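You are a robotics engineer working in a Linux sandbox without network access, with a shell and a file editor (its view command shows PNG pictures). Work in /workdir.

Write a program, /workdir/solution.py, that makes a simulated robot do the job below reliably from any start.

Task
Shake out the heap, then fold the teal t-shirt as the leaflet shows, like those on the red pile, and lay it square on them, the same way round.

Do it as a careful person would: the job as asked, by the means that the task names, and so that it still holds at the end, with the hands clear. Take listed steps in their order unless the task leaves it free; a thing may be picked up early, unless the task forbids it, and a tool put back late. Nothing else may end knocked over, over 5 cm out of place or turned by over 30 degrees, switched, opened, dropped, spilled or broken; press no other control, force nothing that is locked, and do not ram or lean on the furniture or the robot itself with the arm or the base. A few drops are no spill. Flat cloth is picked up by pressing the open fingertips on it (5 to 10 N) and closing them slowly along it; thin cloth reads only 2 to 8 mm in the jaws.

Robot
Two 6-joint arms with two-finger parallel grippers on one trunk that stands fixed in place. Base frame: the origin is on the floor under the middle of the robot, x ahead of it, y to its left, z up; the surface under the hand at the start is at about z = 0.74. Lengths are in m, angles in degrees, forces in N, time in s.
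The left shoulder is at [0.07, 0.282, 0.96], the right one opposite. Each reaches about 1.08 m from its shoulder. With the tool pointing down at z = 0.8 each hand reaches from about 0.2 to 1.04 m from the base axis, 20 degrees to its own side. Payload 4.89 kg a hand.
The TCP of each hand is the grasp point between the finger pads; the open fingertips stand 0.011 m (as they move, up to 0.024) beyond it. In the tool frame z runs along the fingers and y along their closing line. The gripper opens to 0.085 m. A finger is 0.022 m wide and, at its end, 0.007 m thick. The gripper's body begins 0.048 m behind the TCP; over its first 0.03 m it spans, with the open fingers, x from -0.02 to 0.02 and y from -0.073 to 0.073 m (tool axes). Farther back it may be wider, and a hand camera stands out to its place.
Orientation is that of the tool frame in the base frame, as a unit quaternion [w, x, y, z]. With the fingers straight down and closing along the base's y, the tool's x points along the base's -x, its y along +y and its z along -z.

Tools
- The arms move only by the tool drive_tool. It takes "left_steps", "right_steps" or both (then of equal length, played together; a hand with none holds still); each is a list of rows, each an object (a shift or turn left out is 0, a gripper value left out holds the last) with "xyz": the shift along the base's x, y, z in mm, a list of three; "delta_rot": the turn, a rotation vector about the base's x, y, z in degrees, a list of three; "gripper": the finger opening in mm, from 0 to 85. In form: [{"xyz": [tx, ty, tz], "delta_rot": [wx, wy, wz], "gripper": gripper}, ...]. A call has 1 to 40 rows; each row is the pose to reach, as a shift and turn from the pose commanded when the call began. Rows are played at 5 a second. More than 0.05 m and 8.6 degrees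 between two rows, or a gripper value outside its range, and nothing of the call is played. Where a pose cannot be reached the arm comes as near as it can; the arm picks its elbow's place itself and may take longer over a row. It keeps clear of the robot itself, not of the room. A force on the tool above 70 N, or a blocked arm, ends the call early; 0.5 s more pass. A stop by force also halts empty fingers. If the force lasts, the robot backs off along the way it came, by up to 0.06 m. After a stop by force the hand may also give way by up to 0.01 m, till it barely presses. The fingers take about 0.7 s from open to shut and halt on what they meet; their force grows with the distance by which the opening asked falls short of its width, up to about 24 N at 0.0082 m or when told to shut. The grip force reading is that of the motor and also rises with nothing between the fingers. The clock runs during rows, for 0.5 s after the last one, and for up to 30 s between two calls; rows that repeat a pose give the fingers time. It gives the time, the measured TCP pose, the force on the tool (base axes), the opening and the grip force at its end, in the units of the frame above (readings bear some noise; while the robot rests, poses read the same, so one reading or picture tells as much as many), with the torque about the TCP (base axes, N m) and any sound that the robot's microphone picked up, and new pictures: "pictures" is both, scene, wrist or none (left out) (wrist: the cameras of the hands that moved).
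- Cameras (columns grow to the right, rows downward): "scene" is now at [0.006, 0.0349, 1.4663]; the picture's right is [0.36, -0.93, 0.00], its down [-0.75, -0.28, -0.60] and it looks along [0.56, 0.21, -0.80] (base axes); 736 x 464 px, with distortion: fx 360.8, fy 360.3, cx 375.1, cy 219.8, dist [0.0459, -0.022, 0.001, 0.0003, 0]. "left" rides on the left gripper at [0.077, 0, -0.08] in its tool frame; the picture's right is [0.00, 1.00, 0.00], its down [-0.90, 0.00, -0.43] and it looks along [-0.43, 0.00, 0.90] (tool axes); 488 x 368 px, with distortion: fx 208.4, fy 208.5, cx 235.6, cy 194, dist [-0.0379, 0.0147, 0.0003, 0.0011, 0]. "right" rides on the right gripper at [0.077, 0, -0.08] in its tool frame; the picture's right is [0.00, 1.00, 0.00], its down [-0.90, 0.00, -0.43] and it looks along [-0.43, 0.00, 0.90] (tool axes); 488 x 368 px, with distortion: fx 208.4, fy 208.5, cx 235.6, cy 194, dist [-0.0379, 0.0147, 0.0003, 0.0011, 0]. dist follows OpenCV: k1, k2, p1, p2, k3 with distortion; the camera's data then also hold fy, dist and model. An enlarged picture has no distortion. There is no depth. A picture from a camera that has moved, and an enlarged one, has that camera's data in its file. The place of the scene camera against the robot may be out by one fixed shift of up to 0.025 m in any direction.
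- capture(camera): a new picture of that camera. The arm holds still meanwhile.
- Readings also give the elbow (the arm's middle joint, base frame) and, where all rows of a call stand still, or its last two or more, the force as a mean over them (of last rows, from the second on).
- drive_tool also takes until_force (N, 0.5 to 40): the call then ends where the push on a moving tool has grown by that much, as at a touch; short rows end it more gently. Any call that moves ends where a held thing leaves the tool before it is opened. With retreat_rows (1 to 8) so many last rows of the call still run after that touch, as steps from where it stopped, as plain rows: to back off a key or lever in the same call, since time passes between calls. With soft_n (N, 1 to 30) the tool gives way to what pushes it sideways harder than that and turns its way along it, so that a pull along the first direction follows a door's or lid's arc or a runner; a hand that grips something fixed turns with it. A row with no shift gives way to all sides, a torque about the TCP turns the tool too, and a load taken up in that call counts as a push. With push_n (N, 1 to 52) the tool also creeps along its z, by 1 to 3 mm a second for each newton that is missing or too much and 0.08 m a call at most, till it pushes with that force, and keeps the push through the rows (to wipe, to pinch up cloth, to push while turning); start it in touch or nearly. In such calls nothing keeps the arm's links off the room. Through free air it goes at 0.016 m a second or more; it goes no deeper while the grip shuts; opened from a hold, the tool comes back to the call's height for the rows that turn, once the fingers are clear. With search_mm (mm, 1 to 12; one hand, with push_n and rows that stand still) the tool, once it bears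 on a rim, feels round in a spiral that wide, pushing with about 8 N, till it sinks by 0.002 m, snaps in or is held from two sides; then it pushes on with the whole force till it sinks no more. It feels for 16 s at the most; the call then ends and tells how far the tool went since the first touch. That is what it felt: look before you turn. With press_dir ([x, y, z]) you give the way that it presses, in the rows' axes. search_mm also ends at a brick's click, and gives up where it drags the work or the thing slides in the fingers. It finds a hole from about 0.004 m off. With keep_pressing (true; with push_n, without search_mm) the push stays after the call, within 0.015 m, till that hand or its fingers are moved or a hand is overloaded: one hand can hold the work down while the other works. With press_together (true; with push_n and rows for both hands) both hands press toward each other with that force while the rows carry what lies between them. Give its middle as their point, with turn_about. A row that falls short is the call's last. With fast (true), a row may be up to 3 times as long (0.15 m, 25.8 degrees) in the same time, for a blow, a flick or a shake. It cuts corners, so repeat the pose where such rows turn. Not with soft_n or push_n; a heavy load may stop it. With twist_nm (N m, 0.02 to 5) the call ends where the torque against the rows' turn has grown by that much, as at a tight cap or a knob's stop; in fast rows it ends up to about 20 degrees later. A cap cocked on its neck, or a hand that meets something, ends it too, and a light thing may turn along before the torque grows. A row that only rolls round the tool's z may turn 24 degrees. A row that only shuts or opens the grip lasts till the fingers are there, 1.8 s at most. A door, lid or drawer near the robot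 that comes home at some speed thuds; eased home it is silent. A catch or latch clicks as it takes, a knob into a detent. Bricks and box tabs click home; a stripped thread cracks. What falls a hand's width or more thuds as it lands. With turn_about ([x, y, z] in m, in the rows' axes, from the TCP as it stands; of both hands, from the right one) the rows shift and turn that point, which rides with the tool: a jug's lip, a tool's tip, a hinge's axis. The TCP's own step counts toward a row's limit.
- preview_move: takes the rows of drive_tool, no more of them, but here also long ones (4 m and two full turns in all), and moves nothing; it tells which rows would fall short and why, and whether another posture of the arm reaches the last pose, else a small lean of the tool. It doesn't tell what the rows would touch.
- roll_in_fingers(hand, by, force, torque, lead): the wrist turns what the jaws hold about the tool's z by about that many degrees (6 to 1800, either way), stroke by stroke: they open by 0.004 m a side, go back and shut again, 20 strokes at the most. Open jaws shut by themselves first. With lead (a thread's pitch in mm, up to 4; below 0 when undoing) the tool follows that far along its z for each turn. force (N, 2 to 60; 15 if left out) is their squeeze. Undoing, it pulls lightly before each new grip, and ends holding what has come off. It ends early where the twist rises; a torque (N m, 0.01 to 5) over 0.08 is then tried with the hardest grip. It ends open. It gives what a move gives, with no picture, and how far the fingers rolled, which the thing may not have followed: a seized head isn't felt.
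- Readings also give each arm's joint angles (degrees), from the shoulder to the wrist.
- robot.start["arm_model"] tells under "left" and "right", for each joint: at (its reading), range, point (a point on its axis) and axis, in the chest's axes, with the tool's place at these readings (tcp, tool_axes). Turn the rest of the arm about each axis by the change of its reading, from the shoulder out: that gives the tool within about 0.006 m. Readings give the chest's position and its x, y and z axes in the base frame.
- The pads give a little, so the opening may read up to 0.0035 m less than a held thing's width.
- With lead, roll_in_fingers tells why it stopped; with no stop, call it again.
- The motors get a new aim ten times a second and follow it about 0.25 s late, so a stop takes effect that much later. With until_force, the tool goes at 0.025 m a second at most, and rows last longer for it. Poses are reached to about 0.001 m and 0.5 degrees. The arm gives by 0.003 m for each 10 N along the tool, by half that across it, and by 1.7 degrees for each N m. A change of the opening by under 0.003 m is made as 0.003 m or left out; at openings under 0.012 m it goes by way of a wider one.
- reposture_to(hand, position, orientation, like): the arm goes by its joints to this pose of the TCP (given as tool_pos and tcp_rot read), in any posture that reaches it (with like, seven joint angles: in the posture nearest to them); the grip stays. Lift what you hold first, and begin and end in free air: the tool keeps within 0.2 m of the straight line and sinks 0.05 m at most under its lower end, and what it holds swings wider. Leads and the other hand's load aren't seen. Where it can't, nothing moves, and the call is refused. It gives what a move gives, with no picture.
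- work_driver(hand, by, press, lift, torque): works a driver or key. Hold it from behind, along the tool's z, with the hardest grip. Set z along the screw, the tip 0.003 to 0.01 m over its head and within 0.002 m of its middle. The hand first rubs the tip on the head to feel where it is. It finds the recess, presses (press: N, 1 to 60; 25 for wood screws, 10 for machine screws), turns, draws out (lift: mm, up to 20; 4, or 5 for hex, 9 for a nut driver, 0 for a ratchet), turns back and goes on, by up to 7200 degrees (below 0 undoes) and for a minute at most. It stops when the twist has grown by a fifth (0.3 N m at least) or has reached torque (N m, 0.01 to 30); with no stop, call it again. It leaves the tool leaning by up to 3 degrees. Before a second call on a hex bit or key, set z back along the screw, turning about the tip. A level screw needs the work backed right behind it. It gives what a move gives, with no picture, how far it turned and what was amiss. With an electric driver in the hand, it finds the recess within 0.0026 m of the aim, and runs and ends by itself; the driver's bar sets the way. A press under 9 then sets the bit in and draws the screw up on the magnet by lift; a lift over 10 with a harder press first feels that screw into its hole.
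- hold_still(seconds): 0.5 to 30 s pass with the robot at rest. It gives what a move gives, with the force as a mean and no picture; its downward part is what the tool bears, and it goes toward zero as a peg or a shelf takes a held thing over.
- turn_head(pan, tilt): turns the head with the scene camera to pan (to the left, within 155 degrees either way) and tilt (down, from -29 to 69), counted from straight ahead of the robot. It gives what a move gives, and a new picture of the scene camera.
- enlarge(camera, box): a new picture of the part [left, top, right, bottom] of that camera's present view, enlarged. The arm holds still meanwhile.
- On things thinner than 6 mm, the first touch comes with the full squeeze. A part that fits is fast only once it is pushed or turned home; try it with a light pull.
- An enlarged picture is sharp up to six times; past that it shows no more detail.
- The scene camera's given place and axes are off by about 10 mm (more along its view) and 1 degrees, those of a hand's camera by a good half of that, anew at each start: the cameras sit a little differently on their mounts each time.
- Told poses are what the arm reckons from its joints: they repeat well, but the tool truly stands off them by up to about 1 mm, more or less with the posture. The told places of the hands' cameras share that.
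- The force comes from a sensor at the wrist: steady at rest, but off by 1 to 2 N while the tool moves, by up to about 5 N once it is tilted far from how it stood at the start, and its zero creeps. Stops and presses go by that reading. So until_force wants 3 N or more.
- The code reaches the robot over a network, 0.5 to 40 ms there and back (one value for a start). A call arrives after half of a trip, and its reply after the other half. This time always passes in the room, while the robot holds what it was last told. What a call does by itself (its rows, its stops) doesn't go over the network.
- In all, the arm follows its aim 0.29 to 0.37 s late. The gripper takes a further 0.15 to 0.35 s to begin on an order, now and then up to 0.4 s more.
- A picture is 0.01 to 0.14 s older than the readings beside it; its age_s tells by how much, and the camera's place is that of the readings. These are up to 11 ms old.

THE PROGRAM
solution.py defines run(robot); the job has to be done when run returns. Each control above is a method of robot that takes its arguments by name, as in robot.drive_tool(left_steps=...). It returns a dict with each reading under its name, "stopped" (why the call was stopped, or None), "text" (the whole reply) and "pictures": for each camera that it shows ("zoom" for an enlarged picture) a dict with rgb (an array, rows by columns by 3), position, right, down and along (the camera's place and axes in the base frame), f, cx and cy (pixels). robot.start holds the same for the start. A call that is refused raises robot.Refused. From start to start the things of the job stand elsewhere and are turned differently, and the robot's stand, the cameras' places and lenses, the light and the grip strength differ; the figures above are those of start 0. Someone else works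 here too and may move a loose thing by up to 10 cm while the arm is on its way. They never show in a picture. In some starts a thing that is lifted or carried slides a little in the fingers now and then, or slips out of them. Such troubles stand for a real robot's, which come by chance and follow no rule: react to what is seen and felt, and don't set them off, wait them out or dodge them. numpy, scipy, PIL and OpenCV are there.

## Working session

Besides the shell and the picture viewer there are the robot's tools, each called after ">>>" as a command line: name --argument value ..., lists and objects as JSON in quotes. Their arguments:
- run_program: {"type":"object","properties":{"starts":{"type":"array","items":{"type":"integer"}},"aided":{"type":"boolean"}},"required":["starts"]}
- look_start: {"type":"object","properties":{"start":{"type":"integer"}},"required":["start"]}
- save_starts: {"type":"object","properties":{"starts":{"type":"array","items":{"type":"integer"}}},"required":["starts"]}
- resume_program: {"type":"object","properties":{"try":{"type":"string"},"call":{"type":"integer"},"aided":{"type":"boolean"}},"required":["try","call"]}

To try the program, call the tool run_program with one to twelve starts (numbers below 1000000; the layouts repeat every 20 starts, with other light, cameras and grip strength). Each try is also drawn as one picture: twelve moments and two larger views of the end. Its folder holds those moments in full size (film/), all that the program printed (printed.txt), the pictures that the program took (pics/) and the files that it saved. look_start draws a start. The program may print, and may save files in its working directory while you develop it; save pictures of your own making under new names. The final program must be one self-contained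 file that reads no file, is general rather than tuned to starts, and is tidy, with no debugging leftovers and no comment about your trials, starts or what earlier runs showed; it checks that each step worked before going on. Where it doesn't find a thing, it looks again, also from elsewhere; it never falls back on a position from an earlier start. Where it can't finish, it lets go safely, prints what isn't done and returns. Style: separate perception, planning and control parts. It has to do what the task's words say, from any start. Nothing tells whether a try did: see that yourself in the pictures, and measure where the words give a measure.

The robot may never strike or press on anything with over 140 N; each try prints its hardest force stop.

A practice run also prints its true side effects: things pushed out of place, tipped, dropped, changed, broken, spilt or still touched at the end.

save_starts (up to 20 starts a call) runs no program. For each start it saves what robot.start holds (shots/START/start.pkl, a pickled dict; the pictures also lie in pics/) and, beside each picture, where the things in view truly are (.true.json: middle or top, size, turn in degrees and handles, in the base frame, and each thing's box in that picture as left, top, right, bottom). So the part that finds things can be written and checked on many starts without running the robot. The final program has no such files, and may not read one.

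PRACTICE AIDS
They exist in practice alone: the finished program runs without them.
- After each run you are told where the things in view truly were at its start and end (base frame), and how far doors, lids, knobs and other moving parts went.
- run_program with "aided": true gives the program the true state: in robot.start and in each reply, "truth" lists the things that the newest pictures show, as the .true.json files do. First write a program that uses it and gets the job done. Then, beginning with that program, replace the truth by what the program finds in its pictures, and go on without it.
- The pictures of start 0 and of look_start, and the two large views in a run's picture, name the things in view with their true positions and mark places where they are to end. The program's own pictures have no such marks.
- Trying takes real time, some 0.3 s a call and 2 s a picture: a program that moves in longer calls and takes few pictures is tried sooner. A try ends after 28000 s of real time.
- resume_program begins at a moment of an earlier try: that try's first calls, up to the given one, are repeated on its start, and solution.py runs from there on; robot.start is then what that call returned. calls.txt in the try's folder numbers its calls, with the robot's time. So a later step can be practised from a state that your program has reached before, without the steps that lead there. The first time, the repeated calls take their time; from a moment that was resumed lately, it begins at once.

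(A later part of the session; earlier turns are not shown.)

```bash
cd /workdir; cat dev/hook.py dev/var.py dev/build.sh dev/xb.sh dev/x_base.py dev/ed.py dev/t15.py dev/flow.py
```

```text
# ---- development only: logging
import time as _time, builtins as _b
_LOG=open('log.txt','w'); _T0=_time.time()
def log(*a):
    np.set_printoptions(precision=3,suppress=True,linewidth=200)
    _b.print(*a,file=_LOG,flush=True)
class Spy:
    def __init__(s,r): s._r=r; s.start=r.start; s.Refused=r.Refused; s.truth=r.start.get('truth'); s.n=0; s.t=0; s.cap=1e9
    def __getattr__(s,name):
        f=getattr(s._r,name)
        def call(**kw):
            if s.t>s.cap: raise TimeUp()
            r=f(**kw); s.n+=1; s.t=r.get('time_s',s.t)
            if r.get('truth'): s.truth=r['truth']
            if 'left_tool_pos' in r:
                extra=[x[:230] for x in r['text'].split('\n') if not x.startswith(('left_','right_','chest','head','time_s','left joints','right joints'))]
                log(f"  #{s.n} {name[:5]} t={r['time_s']} r={_time.time()-_T0:.0f}",*[f"{h[0]}{np.round(r[h+'_tool_pos'],3).tolist()} F{r[h+'_ft_force']} o{r[h+'_opening']*1000:.1f} g{r[h+'_grip_force']}" for h in HANDS if h+'_steps' in kw],*(['>>']+extra if extra else []))
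            elif name=='preview_move': log(f'  #{s.n} preview',r['text'][:400].replace('\n',' | '))
            else:
                t=s.teal() if r.get('truth') else None
                log(f'  #{s.n} {name}',*([ 'TRUE',t['own_corners'],t['neck'],'top',t['top_z'],'open',t['lies_open'],'box',t['corners']] if t else []))
            return r
        return call
    def teal(s):
        for t in s.truth or []:
            if t['name'].startswith('teal'): return t
PILES=[(.479,-.232,30),(.461,-.497,-13),(.378,-.339,11),(.354,-.37,-4),(.452,-.239,31),(.46,-.363,3),(.396,-.538,6),(.479,-.402,-23),(.363,-.369,-1),(.43,-.471,-27),(.364,-.341,-5),(.41,-.237,-18),(.448,-.404,-1),(.389,-.342,20),(.538,-.348,17),(.411,-.362,-9),(.453,-.395,25),(.56,-.374,30),(.365,-.373,-16),(.401,-.394,-4)]
def layout(robot):
    reds=[t['centre'] for t in robot.start.get('truth') or [] if 'red' in t['name'] and t['centre'][2]>0.76]
    return int(np.argmin(np.linalg.norm(np.array(PILES)[:,:2]-reds[0][:2],axis=1))) if reds else -1
_NS=[0]
def snap(tag,view,centre=None,half=0.3,z=0.745,marks=(),lines=()):
    _NS[0]+=1
    if centre is None: im=view.rgb[...,::-1].copy()
    else:
        res=2*half/480; X,Y=np.meshgrid(centre[0]+half-np.arange(480)*res,centre[1]+half-np.arange(480)*res,indexing='ij')
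        uv=view.project(np.stack([X,Y,np.full_like(X,z)],-1)).astype(np.float32)
        im=cv2.remap(view.rgb,uv[...,0],uv[...,1],cv2.INTER_CUBIC)[...,::-1].copy()
        px=lambda p:np.round((np.array(centre[:2])+half-np.asarray(p)[...,:2])[...,::-1]/res).astype(np.int32)
        for m in marks: cv2.circle(im,tuple(int(v) for v in px(m)),3,(0,0,255),1)
        for l in lines: cv2.polylines(im,[px(l)],True,(255,0,255),1)
    cv2.imwrite(f's{_NS[0]:02d}_{tag}.jpg',im,[cv2.IMWRITE_JPEG_QUALITY,93])
COMMON=dict(ONCE=False,cap=420)
VAR={}
cd /workdir; cat src/[a-z]_*.py dev/hook.py dev/wrap.py dev/var.py > solution.py; python -m py_compile solution.py
cd /workdir; (cat src/[a-z]_*.py dev/hook.py dev/x_base.py $1; echo "LAYOUT=$2") > solution.py; python -m py_compile solution.py

# ---- development only: experiments on the pile
def truth_now(job,tag):
    job.arms.robot.capture(camera='scene'); t=job.arms.robot.teal()
    F=job.pile.frame
    log('STATE',tag,'top',t['top_z'],'box',(F.local(np.array(t['corners']))*1000).round().tolist(),'neck',(F.local(np.array(t['neck']))*1000).round(),'%.3f'%t['neck'][2],'hem',(F.local(np.array(t['own_corners'][:2]))*1000).round().tolist(),'centre',(F.local(np.array(t['centre']))*1000).round(),t['centre'][2])
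    print('STATE',tag,'top',t['top_z'],'box',(F.local(np.array(t['corners']))*1000).round().tolist(),'neck',(F.local(np.array(t['neck']))*1000).round(),'cz',t['centre'][2])
def stereo(job,tag,frame=None,z=0.80):
    import pickle
    F=frame or job.pile.frame; pics=[]
    for d in ((0,0),(0.05,0),(0,0.05)):
        job.arms.move({'right':viewing_pose(F.origin+np.array(d)-0.017,-80)},0.6)
        job.arms.play({'right':[job.arms.pose('right')]})
        if not pics: wide=job.arms.robot.capture(camera='right')['pictures']['right']; p0=job.arms.pose('right').tip
        w=dict(wide,position=np.array(wide['position'])+job.arms.pose('right').tip-p0)
        box=View(w).box_around([at_height(c,z) for c in Box(F,.28,.25).corners()])
        pics.append(job.arms.robot.enlarge(camera='right',box=box)['pictures']['zoom'])
    pickle.dump((pics,F.origin,F.angle),open(f'st_{tag}.pkl','wb'))
def oblique(job,tag):
    snap(tag,job.eyes.around([over(c,z) for c in replace(job.pile,length=.27,width=.24).corners() for z in(0.03,0.06)]))
def begin(robot):
    robot=Spy(robot); job=Job(robot)
    job.arms.rest()
    job.eyes.wide=robot.capture(camera='scene')['pictures']['scene']
    view=View(job.eyes.wide); table=find_table(view)
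    job.scene=Scene(table,find_leaflet(view,table),Box(Frame(np.array(PILES[LAYOUT][:2]),PILES[LAYOUT][2]),*PACKET_SIZE).corners()); job.arms.obstacles=job.scene.obstacles
    x,y,a=PILES[LAYOUT]; job.pile=Box(Frame(np.array([x,y]),a),*PACKET_SIZE)
    return job
def run(robot):
    try: experiment(begin(robot))
    except Exception:
        import traceback; print(traceback.format_exc())
class F:
    def __init__(s,n):
        import glob; s.p=glob.glob(f'/workdir/src/{n}_*.py')[0] if len(n)==1 else n; s.s=open(s.p).read()
    def sub(s,a,b):
        assert s.s.count(a)==1,(s.s.count(a),a); s.s=s.s.replace(a,b); return s
    def between(s,a,b,new):
        i=s.s.index(a); j=s.s.index(b,i) if b else len(s.s); s.s=s.s[:i]+new+s.s[j:]; return s
    def __enter__(s): return s
    def __exit__(s,e,*a):
        if not e: open(s.p,'w').write(s.s)
# end state of unlogged tries: the last two hand-camera pictures against the true pile
import sys,glob,json,cv2,numpy as np
sys.path.insert(0,'dev'); from montage import montage; from vis import load
exec(''.join(open(f).read() for f in sorted(glob.glob('src/[a-d]_*.py'))))
np.set_printoptions(precision=0,suppress=True,linewidth=200)
ims=[];lab=[]
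for run in sys.argv[1].split(','):
  for d in sorted(glob.glob(f'runs/{run}_*')):
    s=int(d.split('start')[1]); T=json.load(open(sorted(glob.glob(f'shots/{s%20}/pics/*scene*.true.json'))[0]))['things']
    red=max((t for t in T if 'red' in t['name']),key=lambda t:t['centre'][2]); pile=Box(Frame(np.array(red['centre'][:2]),red['yaw']+90),.229,.189)
    fs=sorted(glob.glob(d+'/pics/*_right.png')); views=[View(load(f)) for f in fs[-2:]]
    os_=[[o for o in blobs(v,teal_mask(v),TABLE_Z+PILE_HEIGHT+.016,.015) if np.linalg.norm(o.mean(0)-pile.frame.origin)<.16][0] for v in views]
    bs=[fit_box(o,pile.frame.angle) for o in os_]
    c=pile.frame.local(np.mean([b.corners() for b in bs],0))-pile.frame.local(pile.corners())
    ext=np.mean([[pile.frame.local(o).min(0),pile.frame.local(o).max(0)] for o in os_],0).T.ravel()*1000
    pts=np.mean([collar_points(o,pile.frame) for o in os_],0)*1000
    print(s,'pics',len(fs)-1,'corner off %2.0f'%(np.abs(c).max()*1000),'edges off',ext-[-114.5,114.5,-94.5,94.5],'size %.0fx%.0f'%(np.mean([b.length for b in bs])*1000,np.mean([b.width for b in bs])*1000),'ang %5.1f'%np.mean([wrap(b.frame.angle-pile.frame.angle) for b in bs]),'out %.0f'%np.mean([b.beyond(o)*1000 for o,b in zip(os_,bs)]),'collar mid %.0f span %.0f'%(pts.mean(),pts[0]-pts[1]))
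    uv=np.stack(np.meshgrid(np.linspace(.15,-.15,400),np.linspace(.15,-.15,400),indexing='ij'),-1); px=views[1].project(np.dstack([pile.frame.world(uv),np.full((400,400),.798)])).astype(np.float32)
    im=cv2.remap(views[1].rgb,px[...,0],px[...,1],cv2.INTER_CUBIC)[...,::-1].copy(); cv2.rectangle(im,(200-126,200-153),(200+126,200+153),(0,255,255),1); ims.append(im); lab.append(str(s))
cv2.imwrite('v/a.png',montage(ims,4,400,lab))
import sys,re
run=sys.argv[1]
for s in sys.argv[2].split(','):
    t=0; out=[]
    for l in open(f'runs/{run}_start{s}/log.txt'):
        l=l.rstrip('\n'); m=re.search(r' t=([\d.]+) ',l)
        if m: t=float(m[1])
        if l.startswith('> ') and l[2:].split()[0] in('HEMC','SLEEVES','find_two_ends','lay_by_corners','lay_by_hem','fold_side','draw_right','fold_hem','stroke_hem','swing_round','scoop_up','inspect','let_go'): out.append('%s@%d'%({'find_two_ends':'ENDS','lay_by_corners':'corn','lay_by_hem':'HEM'}.get(l[2:].split()[0],l[2:].split()[0]),t))
        if l.startswith('> lay_by_hem hem corners'): out[-1]=out[-1].replace('HEM','HEMC')
        m=re.search(r'fit (\[.*?\]) misfit (\S+) tucked (\[.*?\])',l)
        if m and float(m[2])<0.04: out.append('(%s %.0f%s)'%(m[1].replace(' ',''),float(m[2])*1000,'' if m[3]=='[]' else ' T'+m[3].replace(' ','')))
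        if l.startswith('!! step'): out.append('<<'+l[8:60]+'>>')
        if 'leant' in l: out.append('LEANT')
        if l.startswith('  Box(') or l.startswith('   Box('): out.append('(pk %.3fx%.3f %s)'%(*[float(x) for x in re.findall(r'(?:length|width)=np.float64\(([^)]*)\)',l)],l[l.index('beyond'):]))
        if 'Traceback' in l: out.append('CRASH')
    print(s,' '.join(out),'end@%d'%t); print()
```

```bash
cd /workdir; cat dev/wrap.py | head -120; for s in 183 186 190 193 196; do echo == $s; grep -n -E 'itself|leant|stopp|force' runs/028_start$s/log.txt | cut -c1-520 | head -8; cat runs/028_start$s/printed.txt | cut -c1-400| head; done
```

```text
# ---- development only: tracing
class TimeUp(BaseException): pass
def _trace(cls,name,before=None,after=None):
    f=getattr(cls,name)
    def g(self,*a,**k):
        log('>',name,*[x for x in a if isinstance(x,(int,float,str))])
        if before: before(self,*a,**k)
        try: r=f(self,*a,**k)
        except Trouble as e: log('!!',name,e); raise
        if after: after(self,r,*a,**k)
        return r
    setattr(cls,name,g)
_STAGE=['heap']
def _stage(n): return lambda *a,**k:_STAGE.__setitem__(0,n)
def _looked(s,o,*a,**k):
    small=_STAGE[0] in('packet','twist'); snap(_STAGE[0],s.view,middle_of(o),0.16 if small else 0.33,0.75 if small else 0.743); log('  area %.3f'%area_of(o),middle_of(o),'print %.3f'%print_share(s.view))
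_trace(Job,'look',after=_looked)
_trace(Job,'survey',after=lambda s,r:log('  cal',s.eyes.error*1000,s.scene.table,'pile left',s.scene.pile[:,1].max(),'leaflet left',s.scene.leaflet[:,1].max(initial=-1),'ridge',s.scene.leaflet_face[11]))
for n,t in(('find_two_ends','trail'),('lay_by_corners','spread'),('lay_by_hem','flat'),('fold_side','side'),('draw_right','slid'),('fold_hem','packet'),('stroke_hem','packet'),('swing_round','twist'),('let_go','heap')): _trace(Job,n,before=_stage(t))
_trace(Job,'step')
_hc=hem_corners
def hem_corners(*a):
    r=_hc(*a)
    if r: log('> HEMC')
    return r
_se=sleeve_ends
def sleeve_ends(*a):
    r=_se(*a)
    if r: log('> SLEEVES')
    return r
_fp=fit_pattern
def fit_pattern(o,f,a):
    r=_fp(o,f,a); log('  fit',f,'misfit %.4f tucked %s'%(r.misfit,r.tucked),r.frame.origin,round(r.frame.angle,1)); return r
_trace(Job,'as_packet',after=lambda s,b,o:log('  ',fit_box(o,s.heading),'beyond %.3f'%fit_box(o,s.heading).beyond(o),'crease %.3f'%crease_share(s.view,fit_box(o,s.heading)),bool(b)))
_trace(Job,'hang',after=lambda s,r,x,depth,*a:(log('  span',r),snap('curtain',s.eyes.around([over((x,spread_line(s.scene)+d),h) for d in(-.3,.3) for h in(0,depth+.12)]))))
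_trace(Job,'scoop_up',after=lambda s,r,b:(log('  ',r),snap('held',s.eyes.around([over(c,0.02) for c in replace(b,length=.3,width=.34).corners()]))))
_trace(Job,'measure',after=lambda s,r,spot,mask,h:(snap('end' if mask is teal_mask else 'pile',s.view,spot,0.16,TABLE_Z+h),log('  ',[fit_box(o,collar_heading(o) if mask is red_mask else s.pile.frame.angle) for o in r],print_share(s.view)),mask is teal_mask and log('  POINTS',(np.array(list(vars(find_collar(r,s.pile)).values()))*1000).round(),'EXT',(np.mean([[s.pile.frame.local(o).min(0),s.pile.frame.local(o).max(0)] for o in r],0).T.ravel()*1000).round())))
def _pile_view(s,tag,h=0.06):
    v=s.eyes.around([over(c,z) for c in replace(s.pile,length=.27,width=.24).corners() for z in(0.03,h)]); snap(tag,v); t=s.arms.robot.teal()
    if t: log('  ONPILE',tag,'box',(s.pile.frame.local(np.array(t['corners']))*1000).round().tolist(),'neck',(s.pile.frame.local(np.array(t['neck']))*1000).round(),'hem',(s.pile.frame.local(np.array(t['own_corners'][:2]))*1000).round().tolist(),'top',t['top_z'])
_trace(Job,'slip_out',before=lambda s:_pile_view(s,'laid'),after=lambda s,r:_pile_view(s,'slipped'))
_trace(Job,'inspect',before=lambda s:(s.arms.rest(),_pile_view(s,'endhead'),log('  PILE',s.pile)))
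_pw=patting_ways; _tidy=Job.tidy; _JOB=[]
def _tidy2(s): _JOB[:]=[s]; _tidy(s)
Job.tidy=_tidy2
def patting_ways(pile):
    _pile_view(_JOB[0],'smoothed'); return _pw(pile)
_fl=flaws
def flaws(view,outlines,pile):
    bs=[fit_box(o,pile.frame.angle) for o in outlines]; r=_fl(view,outlines,pile)
    log('  FINAL off %.0f size %.0fx%.0f ang %.1f out %.0f'%(np.abs(pile.frame.turn_back(np.mean([b.corners() for b in bs],0)-pile.corners())).max()*1000,np.mean([b.length for b in bs])*1000,np.mean([b.width for b in bs])*1000,np.mean([wrap(b.frame.angle-pile.frame.angle) for b in bs]),np.mean([b.beyond(o) for b,o in zip(bs,outlines)])*1000),r); return r
def _hanging(s):
    c=np.mean([s.arms.pose(h).tip for h in HANDS],0); v=s.eyes.around([c+(0,d,z) for d in(-.2,.2) for z in(.1,-.3)]); snap('hanging',v)
    import pickle; pickle.dump((v.picture,s.eyes.error,[s.arms.pose(h).tip for h in HANDS]),open(f'hang{_NS[0]}.pkl','wb'))
def _peek(s,tag):
    c=np.mean([s.arms.pose(h).tip for h in HANDS],0); snap(tag,s.eyes.around([over(c[:2]+d,z) for d in((-.22,-.15),(-.22,.15),(.08,.15),(.08,-.15)) for z in(0,.05)]))
_rw=release_way; _fold=Job.fold
def _fold2(s,flaps,*a):
    _fold(s,flaps,*a)
    if s.folds==3 and globals().get('PEEK'): _peek(s,'released')
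Job.fold=_fold2
_trace(Job,'check_hanging',before=lambda s,h:_hanging(s))
_trace(Job,'choose_lay',after=lambda s,r,h:log('  LAY u %.3f toward %.0f'%(s.pile.frame.local(r[1]['left'][0].tip)[0]+LAY_END,wrap(azimuth(-r[1]['left'][0].rot.apply([0,0,1]))-s.pile.frame.angle))))
_tp=Job.turn_onto_pile
def _once(s,p):
    try: _tp(s,p)
    except Spoiled as e:
        log('!! turn',e)
        if ONCE: raise TimeUp()
        raise
Job.turn_onto_pile=_once
_run=run
def run(robot):
    robot=Spy(robot); k=layout(robot); V=dict(COMMON,**VAR.get(k,{})); log(k,V); robot.cap=V.pop('cap',1e9); globals().update(V)
    try: _run(robot)
    except TimeUp: log('TIME UP')
    except Exception:
        import traceback; log(traceback.format_exc())
    log('END')
== 183
103:  #65 drive t=103.8 r=1530 l[0.488, 0.128, 0.776] F[-2.0, -0.5, 3.7] o41.6 g0.1 r[0.506, -0.083, 0.776] F[-0.6, 0.6, 1.7] o41.6 g0.1 >> stopped in row 1 (right hand): the force on the tool changed by as much as was asked; the commanded pose now lies on the row's line, as far along as the tool got
106:  #68 drive t=112.9 r=1715 l[0.494, 0.115, 0.776] F[-1.3, -2.8, 1.8] o6.8 g12.8 r[0.511, -0.07, 0.776] F[-0.8, 2.1, 0.1] o5.6 g42.6 >> stopped in row 8 (left hand): the force on the tool changed by as much as was asked; the commanded pose now lies on the row's line, as far along as the tool got
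118:  #76 drive t=121.3 r=1876 l[0.271, -0.275, 0.964] F[0.8, -4.5, 1.9] o6.4 g12.1 r[0.261, -0.452, 0.965] F[2.0, 5.6, -1.1] o5.6 g42.5 >> the right upper arm leant on something, up to 5 N
119:  #77 drive t=123.9 r=1940 l[0.404, -0.281, 0.816] F[-1.8, -4.1, 2.1] o6.4 g11.1 r[0.394, -0.463, 0.815] F[-1.1, 3.4, 0.2] o5.6 g42.5 >> the right upper arm leant on something, up to 5 N
166:  #106 drive t=171.7 r=2098 r[0.375, -0.402, 0.813] F[-0.1, -0.1, 2.8] o50.8 g0.1 >> stopped in row 1 (right hand): the force on the tool changed by as much as was asked; the commanded pose now lies on the row's line, as far along as the tool got
196:  #130 drive t=228.4 r=2603 l[0.554, 0.301, 1.173] F[0.4, -2.7, -0.3] o4.0 g43.5 r[0.554, -0.145, 1.174] F[-0.3, 2.7, -0.4] o4.0 g8.5 >> stopped in row 9 (left hand): the force on the tool changed by as much as was asked; the commanded pose now lies on the row's line, as far along as the tool got
219:  #145 drive t=256.9 r=2838 l[0.51, 0.19, 1.262] F[0.1, -2.3, -1.0] o3.2 g42.7 r[0.509, -0.035, 1.261] F[-0.5, 2.1, -0.4] o4.0 g29.9 >> stopped in row 4 (left hand): the force on the tool changed by as much as was asked; the commanded pose now lies on the row's line, as far along as the tool got
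283:  #188 drive t=335.4 r=3393 l[0.554, 0.276, 1.174] F[0.3, -2.6, -0.7] o2.0 g37.7 r[0.553, -0.12, 1.174] F[-0.3, 2.7, -0.3] o5.6 g5.3 >> stopped in row 5 (right hand): the force on the tool changed by as much as was asked; the commanded pose now lies on the row's line, as far along as the tool got
== 186
103:  #65 drive t=101.9 r=1256 l[0.486, 0.128, 0.776] F[0.4, 1.6, -0.5] o41.6 g0.1 r[0.502, -0.082, 0.776] F[0.8, -2.3, -2.9] o41.6 g0.0 >> stopped in row 1 (right hand): the force on the tool changed by as much as was asked; the commanded pose now lies on the row's line, as far along as the tool got
106:  #68 drive t=107.8 r=1349 l[0.493, 0.117, 0.777] F[0.9, -0.3, 0.1] o5.9 g20.7 r[0.508, -0.07, 0.776] F[0.8, -0.4, -3.6] o6.9 g20.9 >> stopped in row 8 (left hand): the force on the tool changed by as much as was asked; the commanded pose now lies on the row's line, as far along as the tool got
168:  #108 drive t=171.2 r=1779 r[0.422, -0.584, 0.812] F[0.0, 0.3, 2.1] o50.5 g0.3 >> stopped in row 1 (right hand): the force on the tool changed by as much as was asked; the commanded pose now lies on the row's line, as far along as the tool got
198:  #132 drive t=219.4 r=2225 l[0.554, 0.294, 1.174] F[0.6, -1.8, 0.9] o3.6 g20.9 r[0.554, -0.193, 1.174] F[-0.2, 2.4, -0.4] o3.3 g20.7 >> stopped in row 10 (left hand): the force on the tool changed by as much as was asked; the commanded pose now lies on the row's line, as far along as the tool got
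221:  #147 drive t=246.2 r=2436 l[0.51, 0.186, 1.262] F[-0.1, -2.0, 0.4] o2.6 g4.1 r[0.51, -0.086, 1.262] F[-0.4, 1.9, -0.6] o5.3 g21.2 >> stopped in row 6 (right hand): the force on the tool changed by as much as was asked; the commanded pose now lies on the row's line, as far along as the tool got
247:  #166 drive t=279.2 r=2673 l[0.554, 0.295, 1.173] F[1.0, -3.0, 0.4] o3.6 g21.0 r[0.554, -0.195, 1.175] F[0.4, 3.0, -0.9] o5.0 g21.0 >> stopped in row 7 (right hand): the force on the tool changed by as much as was asked; the commanded pose now lies on the row's line, as far along as the tool got
269:  #181 drive t=304.7 r=2858 l[0.554, 0.272, 1.174] F[0.0, -2.7, 0.5] o2.6 g5.5 r[0.555, -0.172, 1.174] F[-0.3, 2.8, -0.8] o4.0 g20.5 >> stopped in row 8 (left hand): the force on the tool changed by as much as was asked; the commanded pose now lies on the row's line, as far along as the tool got
== 190
103:  #65 drive t=102.3 r=1318 l[0.49, 0.133, 0.776] F[1.4, -1.8, 1.0] o42.1 g0.1 r[0.498, -0.079, 0.776] F[0.5, 5.2, -0.8] o42.5 g0.0 >> stopped in row 1 (left hand): the force on the tool changed by as much as was asked; the commanded pose now lies on the row's line, as far along as the tool got
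106:  #68 drive t=108.3 r=1411 l[0.496, 0.124, 0.776] F[0.9, -3.6, 0.4] o5.5 g43.3 r[0.502, -0.069, 0.776] F[0.2, 7.6, -1.8] o5.9 g43.7 >> stopped in row 9 (right hand): the force on the tool changed by as much as was asked; the commanded pose now lies on the row's line, as far along as the tool got
178:  #115 drive t=183.0 r=1897 r[0.387, -0.368, 0.813] F[0.3, -0.6, 2.8] o49.9 g0.2 >> stopped in row 1 (right hand): the force on the tool changed by as much as was asked; the commanded pose now lies on the row's line, as far along as the tool got
208:  #139 drive t=231.5 r=2363 l[0.555, 0.244, 1.174] F[-0.3, -2.4, -0.6] o4.3 g27.8 r[0.554, -0.127, 1.174] F[0.2, 2.1, -0.6] o2.0 g34.8 >> stopped in row 7 (left hand): the force on the tool changed by as much as was asked; the commanded pose now lies on the row's line, as far along as the tool got
230:  #154 drive t=259.9 r=2610 l[0.554, 0.282, 1.174] F[-0.1, -1.8, -0.8] o2.0 g44.2 r[0.555, -0.165, 1.174] F[0.1, 0.7, -0.1] o2.7 g6.7 >> stopped in row 13 (right hand): the force on the tool changed by as much as was asked; the commanded pose now lies on the row's line, as far along as the tool got
252:  #169 drive t=286.0 r=2827 l[0.554, 0.284, 1.174] F[-0.1, -2.0, -0.6] o2.3 g15.3 r[0.555, -0.162, 1.174] F[-0.3, 1.1, -0.1] o4.3 g13.3 >> stopped in row 8 (right hand): the force on the tool changed by as much as was asked; the commanded pose now lies on the row's line, as far along as the tool got
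== 193
103:  #65 drive t=101.8 r=1273 l[0.478, 0.153, 0.776] F[-3.3, -1.0, 1.1] o42.0 g0.1 r[0.507, -0.053, 0.776] F[-2.8, 2.5, 0.0] o42.3 g0.1 >> stopped in row 1 (left hand): the force on the tool changed by as much as was asked; the commanded pose now lies on the row's line, as far along as the tool got
106:  #68 drive t=107.1 r=1369 l[0.485, 0.143, 0.776] F[-3.2, -1.7, -0.3] o5.9 g28.4 r[0.51, -0.042, 0.776] F[-3.1, 4.5, -0.7] o5.9 g28.8 >> stopped in row 9 (right hand): the force on the tool changed by as much as was asked; the commanded pose now lies on the row's line, as far along as the tool got
178:  #115 drive t=185.6 r=1848 r[0.412, -0.373, 0.812] F[-0.2, -0.4, 3.3] o50.0 g0.7 >> stopped in row 1 (right hand): the force on the tool changed by as much as was asked; the commanded pose now lies on the row's line, as far along as the tool got
208:  #139 drive t=232.6 r=2365 l[0.554, 0.357, 1.174] F[-0.6, -1.8, 0.0] o6.6 g15.5 r[0.554, -0.049, 1.174] F[0.0, 2.2, 0.2] o3.8 g28.9 >> stopped in row 9 (left hand): the force on the tool changed by as much as was asked; the commanded pose now lies on the row's line, as far along as the tool got
231:  #154 drive t=260.1 r=2582 l[0.51, 0.278, 1.262] F[-0.7, -2.3, 0.0] o2.4 g5.7 r[0.51, 0.022, 1.261] F[-0.2, 1.8, 0.2] o4.6 g29.1 >> stopped in row 6 (left hand): the force on the tool changed by as much as was asked; the commanded pose now lies on the row's line, as far along as the tool got
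282:  #193 drive t=332.3 r=3088 l[0.554, 0.382, 1.174] F[-0.6, -1.6, -0.1] o2.8 g29.3 r[0.554, -0.082, 1.174] F[-0.3, 2.0, 0.5] o2.8 g28.7 >> stopped in row 9 (left hand): the force on the tool changed by as much as was asked; the commanded pose now lies on the row's line, as far along as the tool got
341:  #232 drive t=396.6 r=3576 l[0.554, 0.34, 1.174] F[-1.1, -2.3, -0.3] o4.9 g28.5 r[0.554, -0.04, 1.174] F[-0.6, 2.4, 1.0] o3.5 g29.3 >> stopped in row 6 (right hand): the force on the tool changed by as much as was asked; the commanded pose now lies on the row's line, as far along as the tool got
== 196
103:  #65 drive t=98.8 r=1250 l[0.486, 0.13, 0.776] F[-1.3, 1.3, -1.0] o41.9 g0.2 r[0.497, -0.083, 0.775] F[-0.8, -2.3, -1.8] o42.5 g0.1 >> stopped in row 1 (left hand): the force on the tool changed by as much as was asked; the commanded pose now lies on the row's line, as far along as the tool got
106:  #68 drive t=104.0 r=1345 l[0.494, 0.117, 0.775] F[-1.3, -0.3, -1.6] o6.5 g26.9 r[0.502, -0.07, 0.776] F[-0.9, -0.2, -1.7] o5.9 g26.7 >> stopped in row 7 (left hand): the force on the tool changed by as much as was asked; the commanded pose now lies on the row's line, as far along as the tool got
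161:  #106 drive t=165.9 r=1793 l[0.381, -0.292, 0.947] F[-1.7, -0.5, -1.6] o0.0 g21.9 r[0.411, -0.452, 0.944] F[-0.9, -3.0, -2.1] o0.0 g21.4 >> left hand out of reach, approached as far as the arm can: row 10 (row 10: the arm would meet the other arm; short by 0.047 m and 3.0 degrees) right hand out of reach, approached as far as the arm can: row 10 (row 10: the arm would meet the other arm; short by 0.022 m and 3.0 degrees) stops so far: 1 stopped in row 11 (left hand): the arm was blocked (arm near the other arm
178:  #115 drive t=180.1 r=1829 r[0.477, -0.43, 0.812] F[-0.7, 0.5, 3.2] o50.8 g0.0 >> stops so far: 1 stopped in row 1 (right hand): the force on the tool changed by as much as was asked; the commanded pose now lies on the row's line, as far along as the tool got
208:  #139 drive t=228.5 r=2276 l[0.554, 0.279, 1.174] F[-0.2, -2.5, -0.8] o5.9 g19.5 r[0.553, -0.147, 1.174] F[-0.4, 2.6, 0.2] o3.2 g27.1 >> stops so far: 1 stopped in row 9 (right hand): the force on the tool changed by as much as was asked; the commanded pose now lies on the row's line, as far along as the tool got
230:  #154 drive t=256.4 r=2504 l[0.554, 0.234, 1.174] F[-0.9, -1.5, -0.4] o3.6 g27.0 r[0.554, -0.103, 1.173] F[0.1, 2.1, -0.1] o3.2 g26.7 >> stops so far: 1 stopped in row 8 (left hand): the force on the tool changed by as much as was asked; the commanded pose now lies on the row's line, as far along as the tool got
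253:  #169 drive t=282.6 r=2709 l[0.51, 0.187, 1.262] F[-0.8, -1.7, -0.3] o2.3 g26.9 r[0.51, -0.054, 1.262] F[-0.5, 1.3, 0.0] o2.3 g26.8 >> stops so far: 1 stopped in row 8 (left hand): the force on the tool changed by as much as was asked; the commanded pose now lies on the row's line, as far along as the tool got
280:  #188 drive t=318.7 r=2959 l[0.554, 0.262, 1.174] F[-0.1, -2.5, -1.2] o3.2 g26.6 r[0.554, -0.13, 1.174] F[-0.2, 3.0, 0.4] o3.6 g27.2 >> stops so far: 1 stopped in row 15 (right hand): the force on the tool changed by as much as was asked; the commanded pose now lies on the row's line, as far along as the tool got
```

```bash
cd /workdir; for s in 183 186 190 193 196; do echo == $s; grep -n -E 'out of reach|^!!|LAY|ONPILE|POINTS' runs/028_start$s/log.txt | cut -c1-640 | head -14; done; sed -n 150,166p runs/028_start196/log.txt | cut -c1-900
```

```text
== 183
117:  LAY u 0.015 toward 65
122:  ONPILE laid box [[-98.0, -101.0], [77.0, -94.0], [69.0, 91.0], [-104.0, 88.0]] neck [94. -9.] hem [[78.0, 28.0], [83.0, -42.0]] top 0.834
126:  ONPILE slipped box [[-99.0, -101.0], [82.0, -93.0], [70.0, 92.0], [-105.0, 88.0]] neck [92. -7.] hem [[77.0, 28.0], [82.0, -38.0]] top 0.82
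134:  POINTS [ 32. -50. 106.  92.] EXT [-115.  106. -105.   93.]
145:  POINTS [ 43. -43. 110.  96.] EXT [-113.  110. -105.   95.]
148:  ONPILE smoothed box [[-98.0, -101.0], [82.0, -94.0], [91.0, 78.0], [-106.0, 88.0]] neck [96. -6.] hem [[78.0, 30.0], [83.0, -37.0]] top 0.816
149:  #97 drive t=160.7 r=2058 l[0.266, -0.318, 0.893] F[-1.4, -0.5, 2.1] o0.0 g31.6 r[0.284, -0.398, 0.922] F[-0.7, 0.3, -0.5] o0.0 g33.8 >> right hand out of reach, approached as far as the arm can: row 10 (row 10: the arm would meet the robot's body; short by 0.037 m and 4.0 degrees)
150:!! turn a hand did not get where it had to go
151:!! step a hand did not get where it had to go
154:  #99 drive t=162.9 r=2061 l[0.267, -0.318, 0.896] F[1.2, -1.4, 0.9] o45.2 g0.2 r[0.284, -0.398, 0.955] F[-0.7, 0.0, -0.7] o44.4 g0.1 >> left hand out of reach, approached as far as the arm can: row 1 (row 1: the arm would meet the other arm; short by 0.031 m and 0.0 degrees)
== 186
119:  LAY u 0.015 toward 45
124:  ONPILE laid box [[-101.0, 100.0], [-105.0, -90.0], [71.0, -94.0], [73.0, 87.0]] neck [ 81. -10.] hem [[78.0, 34.0], [77.0, -29.0]] top 0.83
128:  ONPILE slipped box [[-101.0, 99.0], [-107.0, -91.0], [74.0, -99.0], [78.0, 76.0]] neck [ 80. -13.] hem [[73.0, 20.0], [77.0, -31.0]] top 0.827
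136:  POINTS [ 10. -32.  99.  86.] EXT [-113.   99. -100.   98.]
147:  POINTS [ 36. -52. 113.  96.] EXT [-109.  113.  -99.   98.]
150:  ONPILE smoothed box [[-101.0, 99.0], [-106.0, -91.0], [101.0, -84.0], [101.0, 77.0]] neck [101. -10.] hem [[78.0, 26.0], [79.0, -31.0]] top 0.815
151:  #99 drive t=158.9 r=1742 l[0.348, -0.353, 0.957] F[0.6, 1.2, 0.5] o0.0 g17.3 r[0.349, -0.543, 0.95] F[0.8, -1.5, -2.5] o0.0 g16.9 >> left hand out of reach, approached as far as the arm can: row 10 (row 10: the arm would meet the other arm; short by 0.02 m and 1.0 degrees)
152:!! turn a hand did not get where it had to go
153:!! step a hand did not get where it had to go
== 190
118:  LAY u 0.015 toward 55
123:  ONPILE laid box [[-106.0, -95.0], [73.0, -93.0], [90.0, 77.0], [-100.0, 93.0]] neck [76. -6.] hem [[79.0, 35.0], [78.0, -53.0]] top 0.826
127:  ONPILE slipped box [[-105.0, -95.0], [95.0, -72.0], [77.0, 87.0], [-101.0, 93.0]] neck [76. -1.] hem [[79.0, 33.0], [78.0, -45.0]] top 0.822
135:  POINTS [ 56. -25. 101.  76.] EXT [-106.  101.  -96.   91.]
146:  POINTS [ 19. -43. 107.  79.] EXT [-102.  107.  -97.   91.]
157:  POINTS [ 43. -48. 111.  95.] EXT [-101.  111.  -96.   92.]
160:  ONPILE smoothed box [[-104.0, -95.0], [99.0, -86.0], [96.0, 91.0], [-99.0, 93.0]] neck [102.   1.] hem [[80.0, 37.0], [79.0, -47.0]] top 0.816
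161:  #106 drive t=170.8 r=1859 l[0.307, -0.224, 0.931] F[1.8, -1.2, 0.2] o0.0 g33.0 r[0.305, -0.367, 0.936] F[0.4, 4.9, -1.0] o0.0 g35.5 >> right hand out of reach, approached as far as the arm can: row 8 (row 8: the arm would meet the robot's body; short by 0.006 m and 1.0 degrees)
162:!! turn a hand did not get where it had to go
163:!! step a hand did not get where it had to go
== 193
118:  LAY u 0.015 toward 55
123:  ONPILE laid box [[-108.0, 92.0], [-108.0, -86.0], [69.0, -98.0], [81.0, 83.0]] neck [ 76. -10.] hem [[83.0, 31.0], [89.0, -36.0]] top 0.831
127:  ONPILE slipped box [[-107.0, 92.0], [-108.0, -86.0], [74.0, -106.0], [85.0, 74.0]] neck [ 74. -14.] hem [[81.0, 18.0], [91.0, -41.0]] top 0.823
135:  POINTS [ 12. -33. 105.  83.] EXT [-110.  105. -102.   90.]
146:  POINTS [ 36. -42. 107.  88.] EXT [-108.  107. -103.   91.]
157:  POINTS [ 39. -45. 107.  90.] EXT [-108.  107. -103.   91.]
160:  ONPILE smoothed box [[-108.0, 92.0], [-108.0, -86.0], [73.0, -108.0], [86.0, 88.0]] neck [96.  1.] hem [[83.0, 27.0], [92.0, -44.0]] top 0.816
161:  #106 drive t=171.2 r=1812 l[0.31, -0.276, 0.922] F[-3.4, 0.4, -0.2] o0.0 g23.5 r[0.318, -0.414, 0.894] F[-1.5, 1.9, -0.3] o0.0 g22.6 >> left hand out of reach, approached as far as the arm can: row 10 (row 10: the arm would meet the other arm; short by 0.064 m and 5.0 degrees)
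162:!! turn a hand did not get where it had to go
163:!! step a hand did not get where it had to go
== 196
118:  LAY u 0.015 toward 55
123:  ONPILE laid box [[-106.0, 96.0], [-110.0, -92.0], [67.0, -92.0], [88.0, 71.0]] neck [81. -8.] hem [[70.0, 34.0], [78.0, -29.0]] top 0.833
127:  ONPILE slipped box [[-106.0, 96.0], [-111.0, -93.0], [70.0, -97.0], [70.0, 85.0]] neck [79. -9.] hem [[68.0, 21.0], [78.0, -31.0]] top 0.824
135:  POINTS [ 26. -34. 106.  86.] EXT [-123.  106. -100.   97.]
146:  POINTS [ 27. -51. 108.  93.] EXT [-122.  108. -101.   98.]
157:  POINTS [ 48. -53. 112.  98.] EXT [-121.  112. -100.   99.]
160:  ONPILE smoothed box [[-108.0, 96.0], [-108.0, -93.0], [92.0, -82.0], [96.0, 86.0]] neck [102.  -1.] hem [[69.0, 25.0], [78.0, -32.0]] top 0.815
161:  #106 drive t=165.9 r=1793 l[0.381, -0.292, 0.947] F[-1.7, -0.5, -1.6] o0.0 g21.9 r[0.411, -0.452, 0.944] F[-0.9, -3.0, -2.1] o0.0 g21.4 >> left hand out of reach, approached as far as the arm can: row 10 (row 10: the arm would meet the other arm; short by 0.047 m and 3.0 degrees) right hand out of reach, approached as far as the arm can: row 10 (row 10: the arm would meet the other arm; short by 0.022 m and 3.0 degrees) stops so far: 1 stopped in row 11 (left hand): the arm was blocked (arm near the other arm); the commanded pose is now the measured one
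162:!! turn a hand did not get where it had to go
163:!! step a hand did not get where it had to go
  #99 drive t=156.8 r=1779 l[0.55, 0.289, 1.224] F[0.1, 0.6, -0.7] o0.0 g21.4 r[0.55, -0.29, 1.223] F[0.1, 0.0, 0.4] o0.0 g21.7
> measure 0.058
  #100 drive t=158.5 r=1782 r[0.459, -0.452, 1.034] F[-0.7, 0.5, 0.5] o85.1 g0.1
  #101 capture TRUE [[0.501, -0.345, 0.791], [0.534, -0.393, 0.791], [0.428, -0.348, 0.791], [0.474, -0.445, 0.797]] [0.542, -0.355, 0.787] top 0.815 open 0.28 box [[0.311, -0.357, 0.791], [0.392, -0.528, 0.788], [0.568, -0.432, 0.798], [0.5, -0.279, 0.789]]
  #102 drive t=161.2 r=1785 r[0.44, -0.342, 1.034] F[0.2, 0.0, 0.6] o85.1 g0.1
  #103 capture TRUE [[0.501, -0.345, 0.791], [0.534, -0.393, 0.791], [0.428, -0.348, 0.791], [0.474, -0.445, 0.797]] [0.542, -0.355, 0.787] top 0.815 open 0.28 box [[0.311, -0.357, 0.791], [0.392, -0.528, 0.788], [0.568, -0.432, 0.798], [0.5, -0.279, 0.789]]
   [Box(frame=Frame(origin=array([ 0.432, -0.394]), angle=np.float64(23.35829353332519)), length=np.float64(0.22682989085876953), width=np.float64(0.19087798142013845)), Box(frame=Frame(origin=array([ 0.459, -0.408]), angle=np.float64(23.35829353332519)), length=np.float64(0.22808728837844464), width=np.float64(0.1920492562622273))] 0.1445410246279468
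  POINTS [ 48. -53. 112.  98.] EXT [-121.  112. -100.   99.]
  #104 drive t=163.3 r=1788 r[0.55, -0.29, 1.224] F[-0.3, 0.1, 0.1] o85.1 g0.0
  #105 enlarge TRUE [[0.501, -0.345, 0.791], [0.534, -0.393, 0.791], [0.428, -0.348, 0.791], [0.474, -0.445, 0.797]] [0.542, -0.355, 0.787] top 0.815 open 0.28 box [[0.311, -0.357, 0.791], [0.392, -0.528, 0.788], [0.568, -0.432, 0.798], [0.5, -0.279, 0.789]]
  ONPILE smoothed box [[-108.0, 96.0], [-108.0, -93.0], [92.0, -82.0], [96.0, 86.0]] neck [102.  -1.] hem [[69.0, 25.0], [78.0, -32.0]] top 0.815
  #106 drive t=165.9 r=1793 l[0.381, -0.292, 0.947] F[-1.7, -0.5, -1.6] o0.0 g21.9 r[0.411, -0.452, 0.944] F[-0.9, -3.0, -2.1] o0.0 g21.4 >> left hand out of reach, approached as far as the arm can: row 10 (row 10: the arm would meet the other arm; short by 0.047 m and 3.0 degrees) right hand out of reach, approached as far as the arm can: row 10 (row 10: the arm would meet the other arm; short by 0.022 m and 3.0 degrees) stops so far: 1 stopped in row 11 (left hand): the arm was blocked (arm near the other arm); the commanded pose is now the measured one
!! turn a hand did not get where it had to go
!! step a hand did not get where it had to go
> let_go
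  #107 drive t=168.2 r=1795 l[0.382, -0.289, 0.948] F[-0.6, 0.7, -1.3] o45.5 g0.1 r[0.412, -0.449, 0.946] F[-1.0, -1.5, -1.4] o45.5 g0.0 >> stops so far: 1
  #108 drive t=169.5 r=1797 l[0.382, -0.289, 1.048] F[-1.3, 0.8, -1.7] o45.5 g0.0 r[0.412, -0.449, 1.046] F[-0.7, -1.5, -1.5] o45.5 g0.0 >> stops so far: 1
```

```bash
cd /workdir; ls runs/028_start183 | head -50; grep -l leant runs/*/log.txt; grep -H leant runs/0[12]*/log.txt | cut -c1-260; head -c 1500 runs/028_start183/calls.txt; sed -n 112,121p runs/028_start183/log.txt | cut -c1-500
```

```text
calls.txt
film
film.png
hang9.pkl
log.txt
pics
printed.txt
s01_heap.jpg
s02_side.jpg
s03_side.jpg
s04_packet.jpg
s05_twist.jpg
s06_pile.jpg
s07_twist.jpg
s08_held.jpg
s09_hanging.jpg
s10_laid.jpg
s11_slipped.jpg
s12_end.jpg
s13_end.jpg
s14_smoothed.jpg
s15_heap.jpg
s16_trail.jpg
s17_trail.jpg
s18_curtain.jpg
s19_spread.jpg
s20_curtain.jpg
s21_flat.jpg
s22_curtain.jpg
s23_flat.jpg
s24_side.jpg
s25_curtain.jpg
s26_spread.jpg
s27_curtain.jpg
s28_flat.jpg
s29_side.jpg
s30_curtain.jpg
s31_spread.jpg
solution.py
runs/009_start11/log.txt
runs/009_start3/log.txt
runs/012_start0/log.txt
runs/012_start16/log.txt
runs/012_start2/log.txt
runs/012_start7/log.txt
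runs/012_start8/log.txt
runs/017_start50/log.txt
runs/020_start100/log.txt
runs/028_start183/log.txt
runs/012_start0/log.txt:  #114 drive t=186.6 r=2802 l[0.809, 0.318, 1.204] F[-1.9, -1.0, -3.5] o2.7 g6.3 r[0.8, 0.037, 1.209] F[-0.3, 0.8, -0.3] o2.4 g23.6 >> the left wrist leant on something, up to 37 N stops so far: 1 stopped in row 6 (left hand): the arm w
runs/012_start0/log.txt:  #115 drive t=187.6 r=2809 l[0.795, 0.316, 1.203] F[-2.1, -1.4, -1.1] o2.7 g6.4 r[0.788, 0.036, 1.208] F[-0.7, 0.5, -0.7] o2.4 g23.8 >> the left wrist leant on something, up to 23 N stops so far: 2 stopped in row 3 (left hand): the arm
runs/012_start0/log.txt:  #116 drive t=189.5 r=2825 l[0.794, 0.317, 1.204] F[0.7, -0.8, -0.4] o45.6 g0.0 r[0.788, 0.037, 1.21] F[-0.5, 0.1, -0.2] o44.8 g0.2 >> the left wrist leant on something, up to 15 N stops so far: 2
runs/012_start0/log.txt:  #117 drive t=192.4 r=2830 l[0.551, 0.29, 1.224] F[-0.3, -0.2, 0.6] o45.6 g0.1 r[0.549, -0.29, 1.224] F[-0.4, -0.4, -0.3] o44.8 g0.1 >> the left wrist leant on something, up to 13 N stops so far: 2
runs/012_start16/log.txt:  #65 drive t=102.0 r=1295 l[0.495, 0.12, 0.776] F[-1.5, 4.4, -3.9] o42.6 g0.1 r[0.503, -0.067, 0.777] F[0.5, -1.7, 0.4] o42.6 g0.0 >> the right forearm leant on something, up to 13 N
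runs/012_start2/log.txt:  #81 drive t=127.8 r=1704 l[0.759, 0.203, 1.202] F[-0.6, 0.3, -0.6] o4.4 g6.8 r[0.756, -0.073, 1.202] F[0.1, 0.0, -0.1] o3.2 g7.0 >> the left forearm leant on something, up to 104 N stops so far: 1, the hardest at 70 N stopped in row 5
runs/012_start2/log.txt:  #82 drive t=128.9 r=1716 l[0.719, 0.203, 1.203] F[0.1, 1.8, -0.6] o4.4 g7.1 r[0.717, -0.072, 1.201] F[-1.4, 0.9, 0.7] o3.2 g6.9 >> the left wrist leant on something, up to 29 N stops so far: 2, the hardest at 70 N stopped in row 3 (ri
runs/012_start7/log.txt:  #64 drive t=97.8 r=1481 l[0.793, 0.169, 1.198] F[0.6, -1.2, 0.0] o4.0 g11.2 r[0.802, -0.074, 1.208] F[0.7, 0.4, 0.0] o3.3 g39.1 >> the left wrist leant on something, up to 82 N hardest press of base, trunk or arm so far: 81 N stops so
runs/012_start8/log.txt:  #63 drive t=96.1 r=1261 l[0.501, 0.147, 0.778] F[-3.1, -2.2, 1.9] o36.0 g0.0 r[0.503, -0.085, 0.777] F[-4.6, 1.5, 4.9] o36.8 g0.1 >> the right forearm leant on something, up to 15 N
runs/012_start8/log.txt:  #64 drive t=97.3 r=1270 l[0.5, 0.147, 0.774] F[-2.8, -1.8, 4.0] o35.6 g0.0 r[0.502, -0.084, 0.774] F[-4.2, 1.6, 5.0] o36.8 g0.1 >> the right forearm leant on something, up to 21 N stopped in row 1 (left hand): the force on the tool ch
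runs/012_start8/log.txt:  #65 drive t=98.3 r=1283 l[0.502, 0.143, 0.774] F[-2.6, -2.1, 1.7] o36.0 g0.1 r[0.505, -0.081, 0.774] F[-4.4, 1.5, 5.1] o36.8 g0.0 >> the right forearm leant on something, up to 38 N stops so far: 1 stopped in row 3 (right hand): the a
runs/012_start8/log.txt:  #66 drive t=99.7 r=1302 l[0.502, 0.143, 0.774] F[-2.6, -2.0, 1.9] o0.0 g32.0 r[0.505, -0.08, 0.774] F[-4.4, 1.5, 4.7] o0.0 g32.7 >> the right forearm leant on something, up to 7 N stops so far: 1
runs/017_start50/log.txt:  #76 drive t=122.4 r=1413 l[0.281, -0.245, 0.966] F[-2.2, -2.5, 1.0] o7.3 g17.6 r[0.274, -0.408, 0.964] F[4.9, 3.9, -0.8] o7.3 g12.7 >> right hand out of reach, approached as far as the arm can: row 19 (row 19: the arm would meet the 
runs/020_start100/log.txt:  #139 drive t=216.8 r=2339 l[0.474, 0.161, 0.777] F[1.3, 1.2, 3.2] o41.4 g0.0 r[0.52, -0.006, 0.778] F[-0.1, 6.0, 11.5] o42.2 g0.0 >> the right forearm leant on something, up to 4 N
runs/028_start183/log.txt:  #76 drive t=121.3 r=1876 l[0.271, -0.275, 0.964] F[0.8, -4.5, 1.9] o6.4 g12.1 r[0.261, -0.452, 0.965] F[2.0, 5.6, -1.1] o5.6 g42.5 >> the right upper arm leant on something, up to 5 N
runs/028_start183/log.txt:  #77 drive t=123.9 r=1940 l[0.404, -0.281, 0.816] F[-1.8, -4.1, 2.1] o6.4 g11.1 r[0.394, -0.463, 0.815] F[-1.1, 3.4, 0.2] o5.6 g42.5 >> the right upper arm leant on something, up to 5 N
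1 1.1 s turn_head
2 3.1 s drive_tool
3 4.0 s drive_tool
4 4.0 s enlarge
5 4.1 s enlarge
6 6.0 s drive_tool
7 7.6 s drive_tool
8 7.6 s enlarge
9 7.7 s enlarge
10 9.0 s drive_tool
11 9.8 s drive_tool
12 9.8 s enlarge
13 9.9 s enlarge
14 11.8 s drive_tool
15 11.9 s capture
16 12.0 s capture
17 12.1 s enlarge
18 14.4 s drive_tool
19 15.6 s drive_tool
20 21.6 s drive_tool
21 24.6 s drive_tool
22 26.0 s drive_tool
23 27.6 s drive_tool
24 30.8 s drive_tool
25 32.6 s drive_tool
26 32.6 s capture
27 32.8 s enlarge
28 35.0 s drive_tool
29 36.2 s drive_tool
30 42.2 s drive_tool
31 45.2 s drive_tool
32 46.4 s drive_tool
33 48.0 s drive_tool
34 51.2 s drive_tool
35 53.7 s drive_tool
36 53.7 s capture
37 53.8 s enlarge
38 56.6 s drive_tool
39 57.8 s drive_tool
40 63.8 s drive_tool
41 68.4 s drive_tool
42 69.6 s drive_tool
43 71.2 s drive_tool
44 72.6 s drive_tool
45 75.0 s drive_tool
46 76.8 s drive_tool
47 76.8 s capture
48 76.9 s enlarge
49 79.8 s drive_tool
50 81.9 s drive_tool
51 88.5 s drive_tool
52 89.5 s drive_tool
53 91.7 s drive_tool
54 91.7 s capture
55 91.8 s enlarge
56 93.8 s drive_tool
57 93.8 s capture
58 96.4 s drive_tool
59 96.4 s capture
60 98.4 s drive_tool
61 98.4 s capture
62 98.5 s enlarge
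63 101.6 s drive_tool
64 102.6 s drive_tool
65 103.8 s drive_tool
66 105.2 s drive_tool
67 110.8 s drive_tool
68 112.9 s drive_tool
69 113.7 s drive_tool
70 113.7 s enlarge
71 116.7 s drive_tool
72 116.7 s enlarge
73 116.8 s enlarge
74 116.8 s preview_move
75 116.9 s preview_move
76   #72 enlarge TRUE [[0.566, 0.05, 1.014], [0.582, 0.002, 1.022], [0.585, 0.084, 0.958], [0.584, -0.026, 0.96]] [0.529, 0.01, 1.017] top 1.049 open 0.09 box [[0.564, 0.114, 0.925], [0.525, -0.036, 1.005], [0.616, -0.065, 0.867], [0.601, 0.121, 0.862]]
  #73 enlarge TRUE [[0.566, 0.05, 1.014], [0.582, 0.002, 1.022], [0.585, 0.084, 0.958], [0.583, -0.026, 0.96]] [0.529, 0.01, 1.017] top 1.049 open 0.09 box [[0.564, 0.114, 0.925], [0.525, -0.036, 1.005], [0.615, -0.065, 0.866], [0.6, 0.121, 0.861]]
> choose_lay
  #74 preview right hand would fall short: row 9 (row 9: the arm would meet the robot's body; short by 0.049 m and 0.0 degrees; another posture of the arm reaches the last pose)
  #75 preview every row is in reach
  LAY u 0.015 toward 65
  #76 drive t=121.3 r=1876 l[0.271, -0.275, 0.964] F[0.8, -4.5, 1.9] o6.4 g12.1 r[0.261, -0.452, 0.965] F[2.0, 5.6, -1.1] o5.6 g42.5 >> the right upper arm leant on something, up to 5 N
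  #77 drive t=123.9 r=1940 l[0.404, -0.281, 0.816] F[-1.8, -4.1, 2.1] o6.4 g11.1 r[0.394, -0.463, 0.815] F[-1.1, 3.4, 0.2] o5.6 g42.5 >> the right upper arm leant on something, up to 5 N
> slip_out
  #78 enlarge TRUE [[0.433, -0.345, 0.802], [0.434, -0.416, 0.805], [0.359, -0.32, 0.796], [0.36, -0.424, 0.803]] [0.447, -0.383, 0.793] top 0.834 open 0.25 box [[0.249, -0.464, 0.794], [0.425, -0.467, 0.817], [0.427, -0.282, 0.806], [0.254, -0.275, 0.8]]
```

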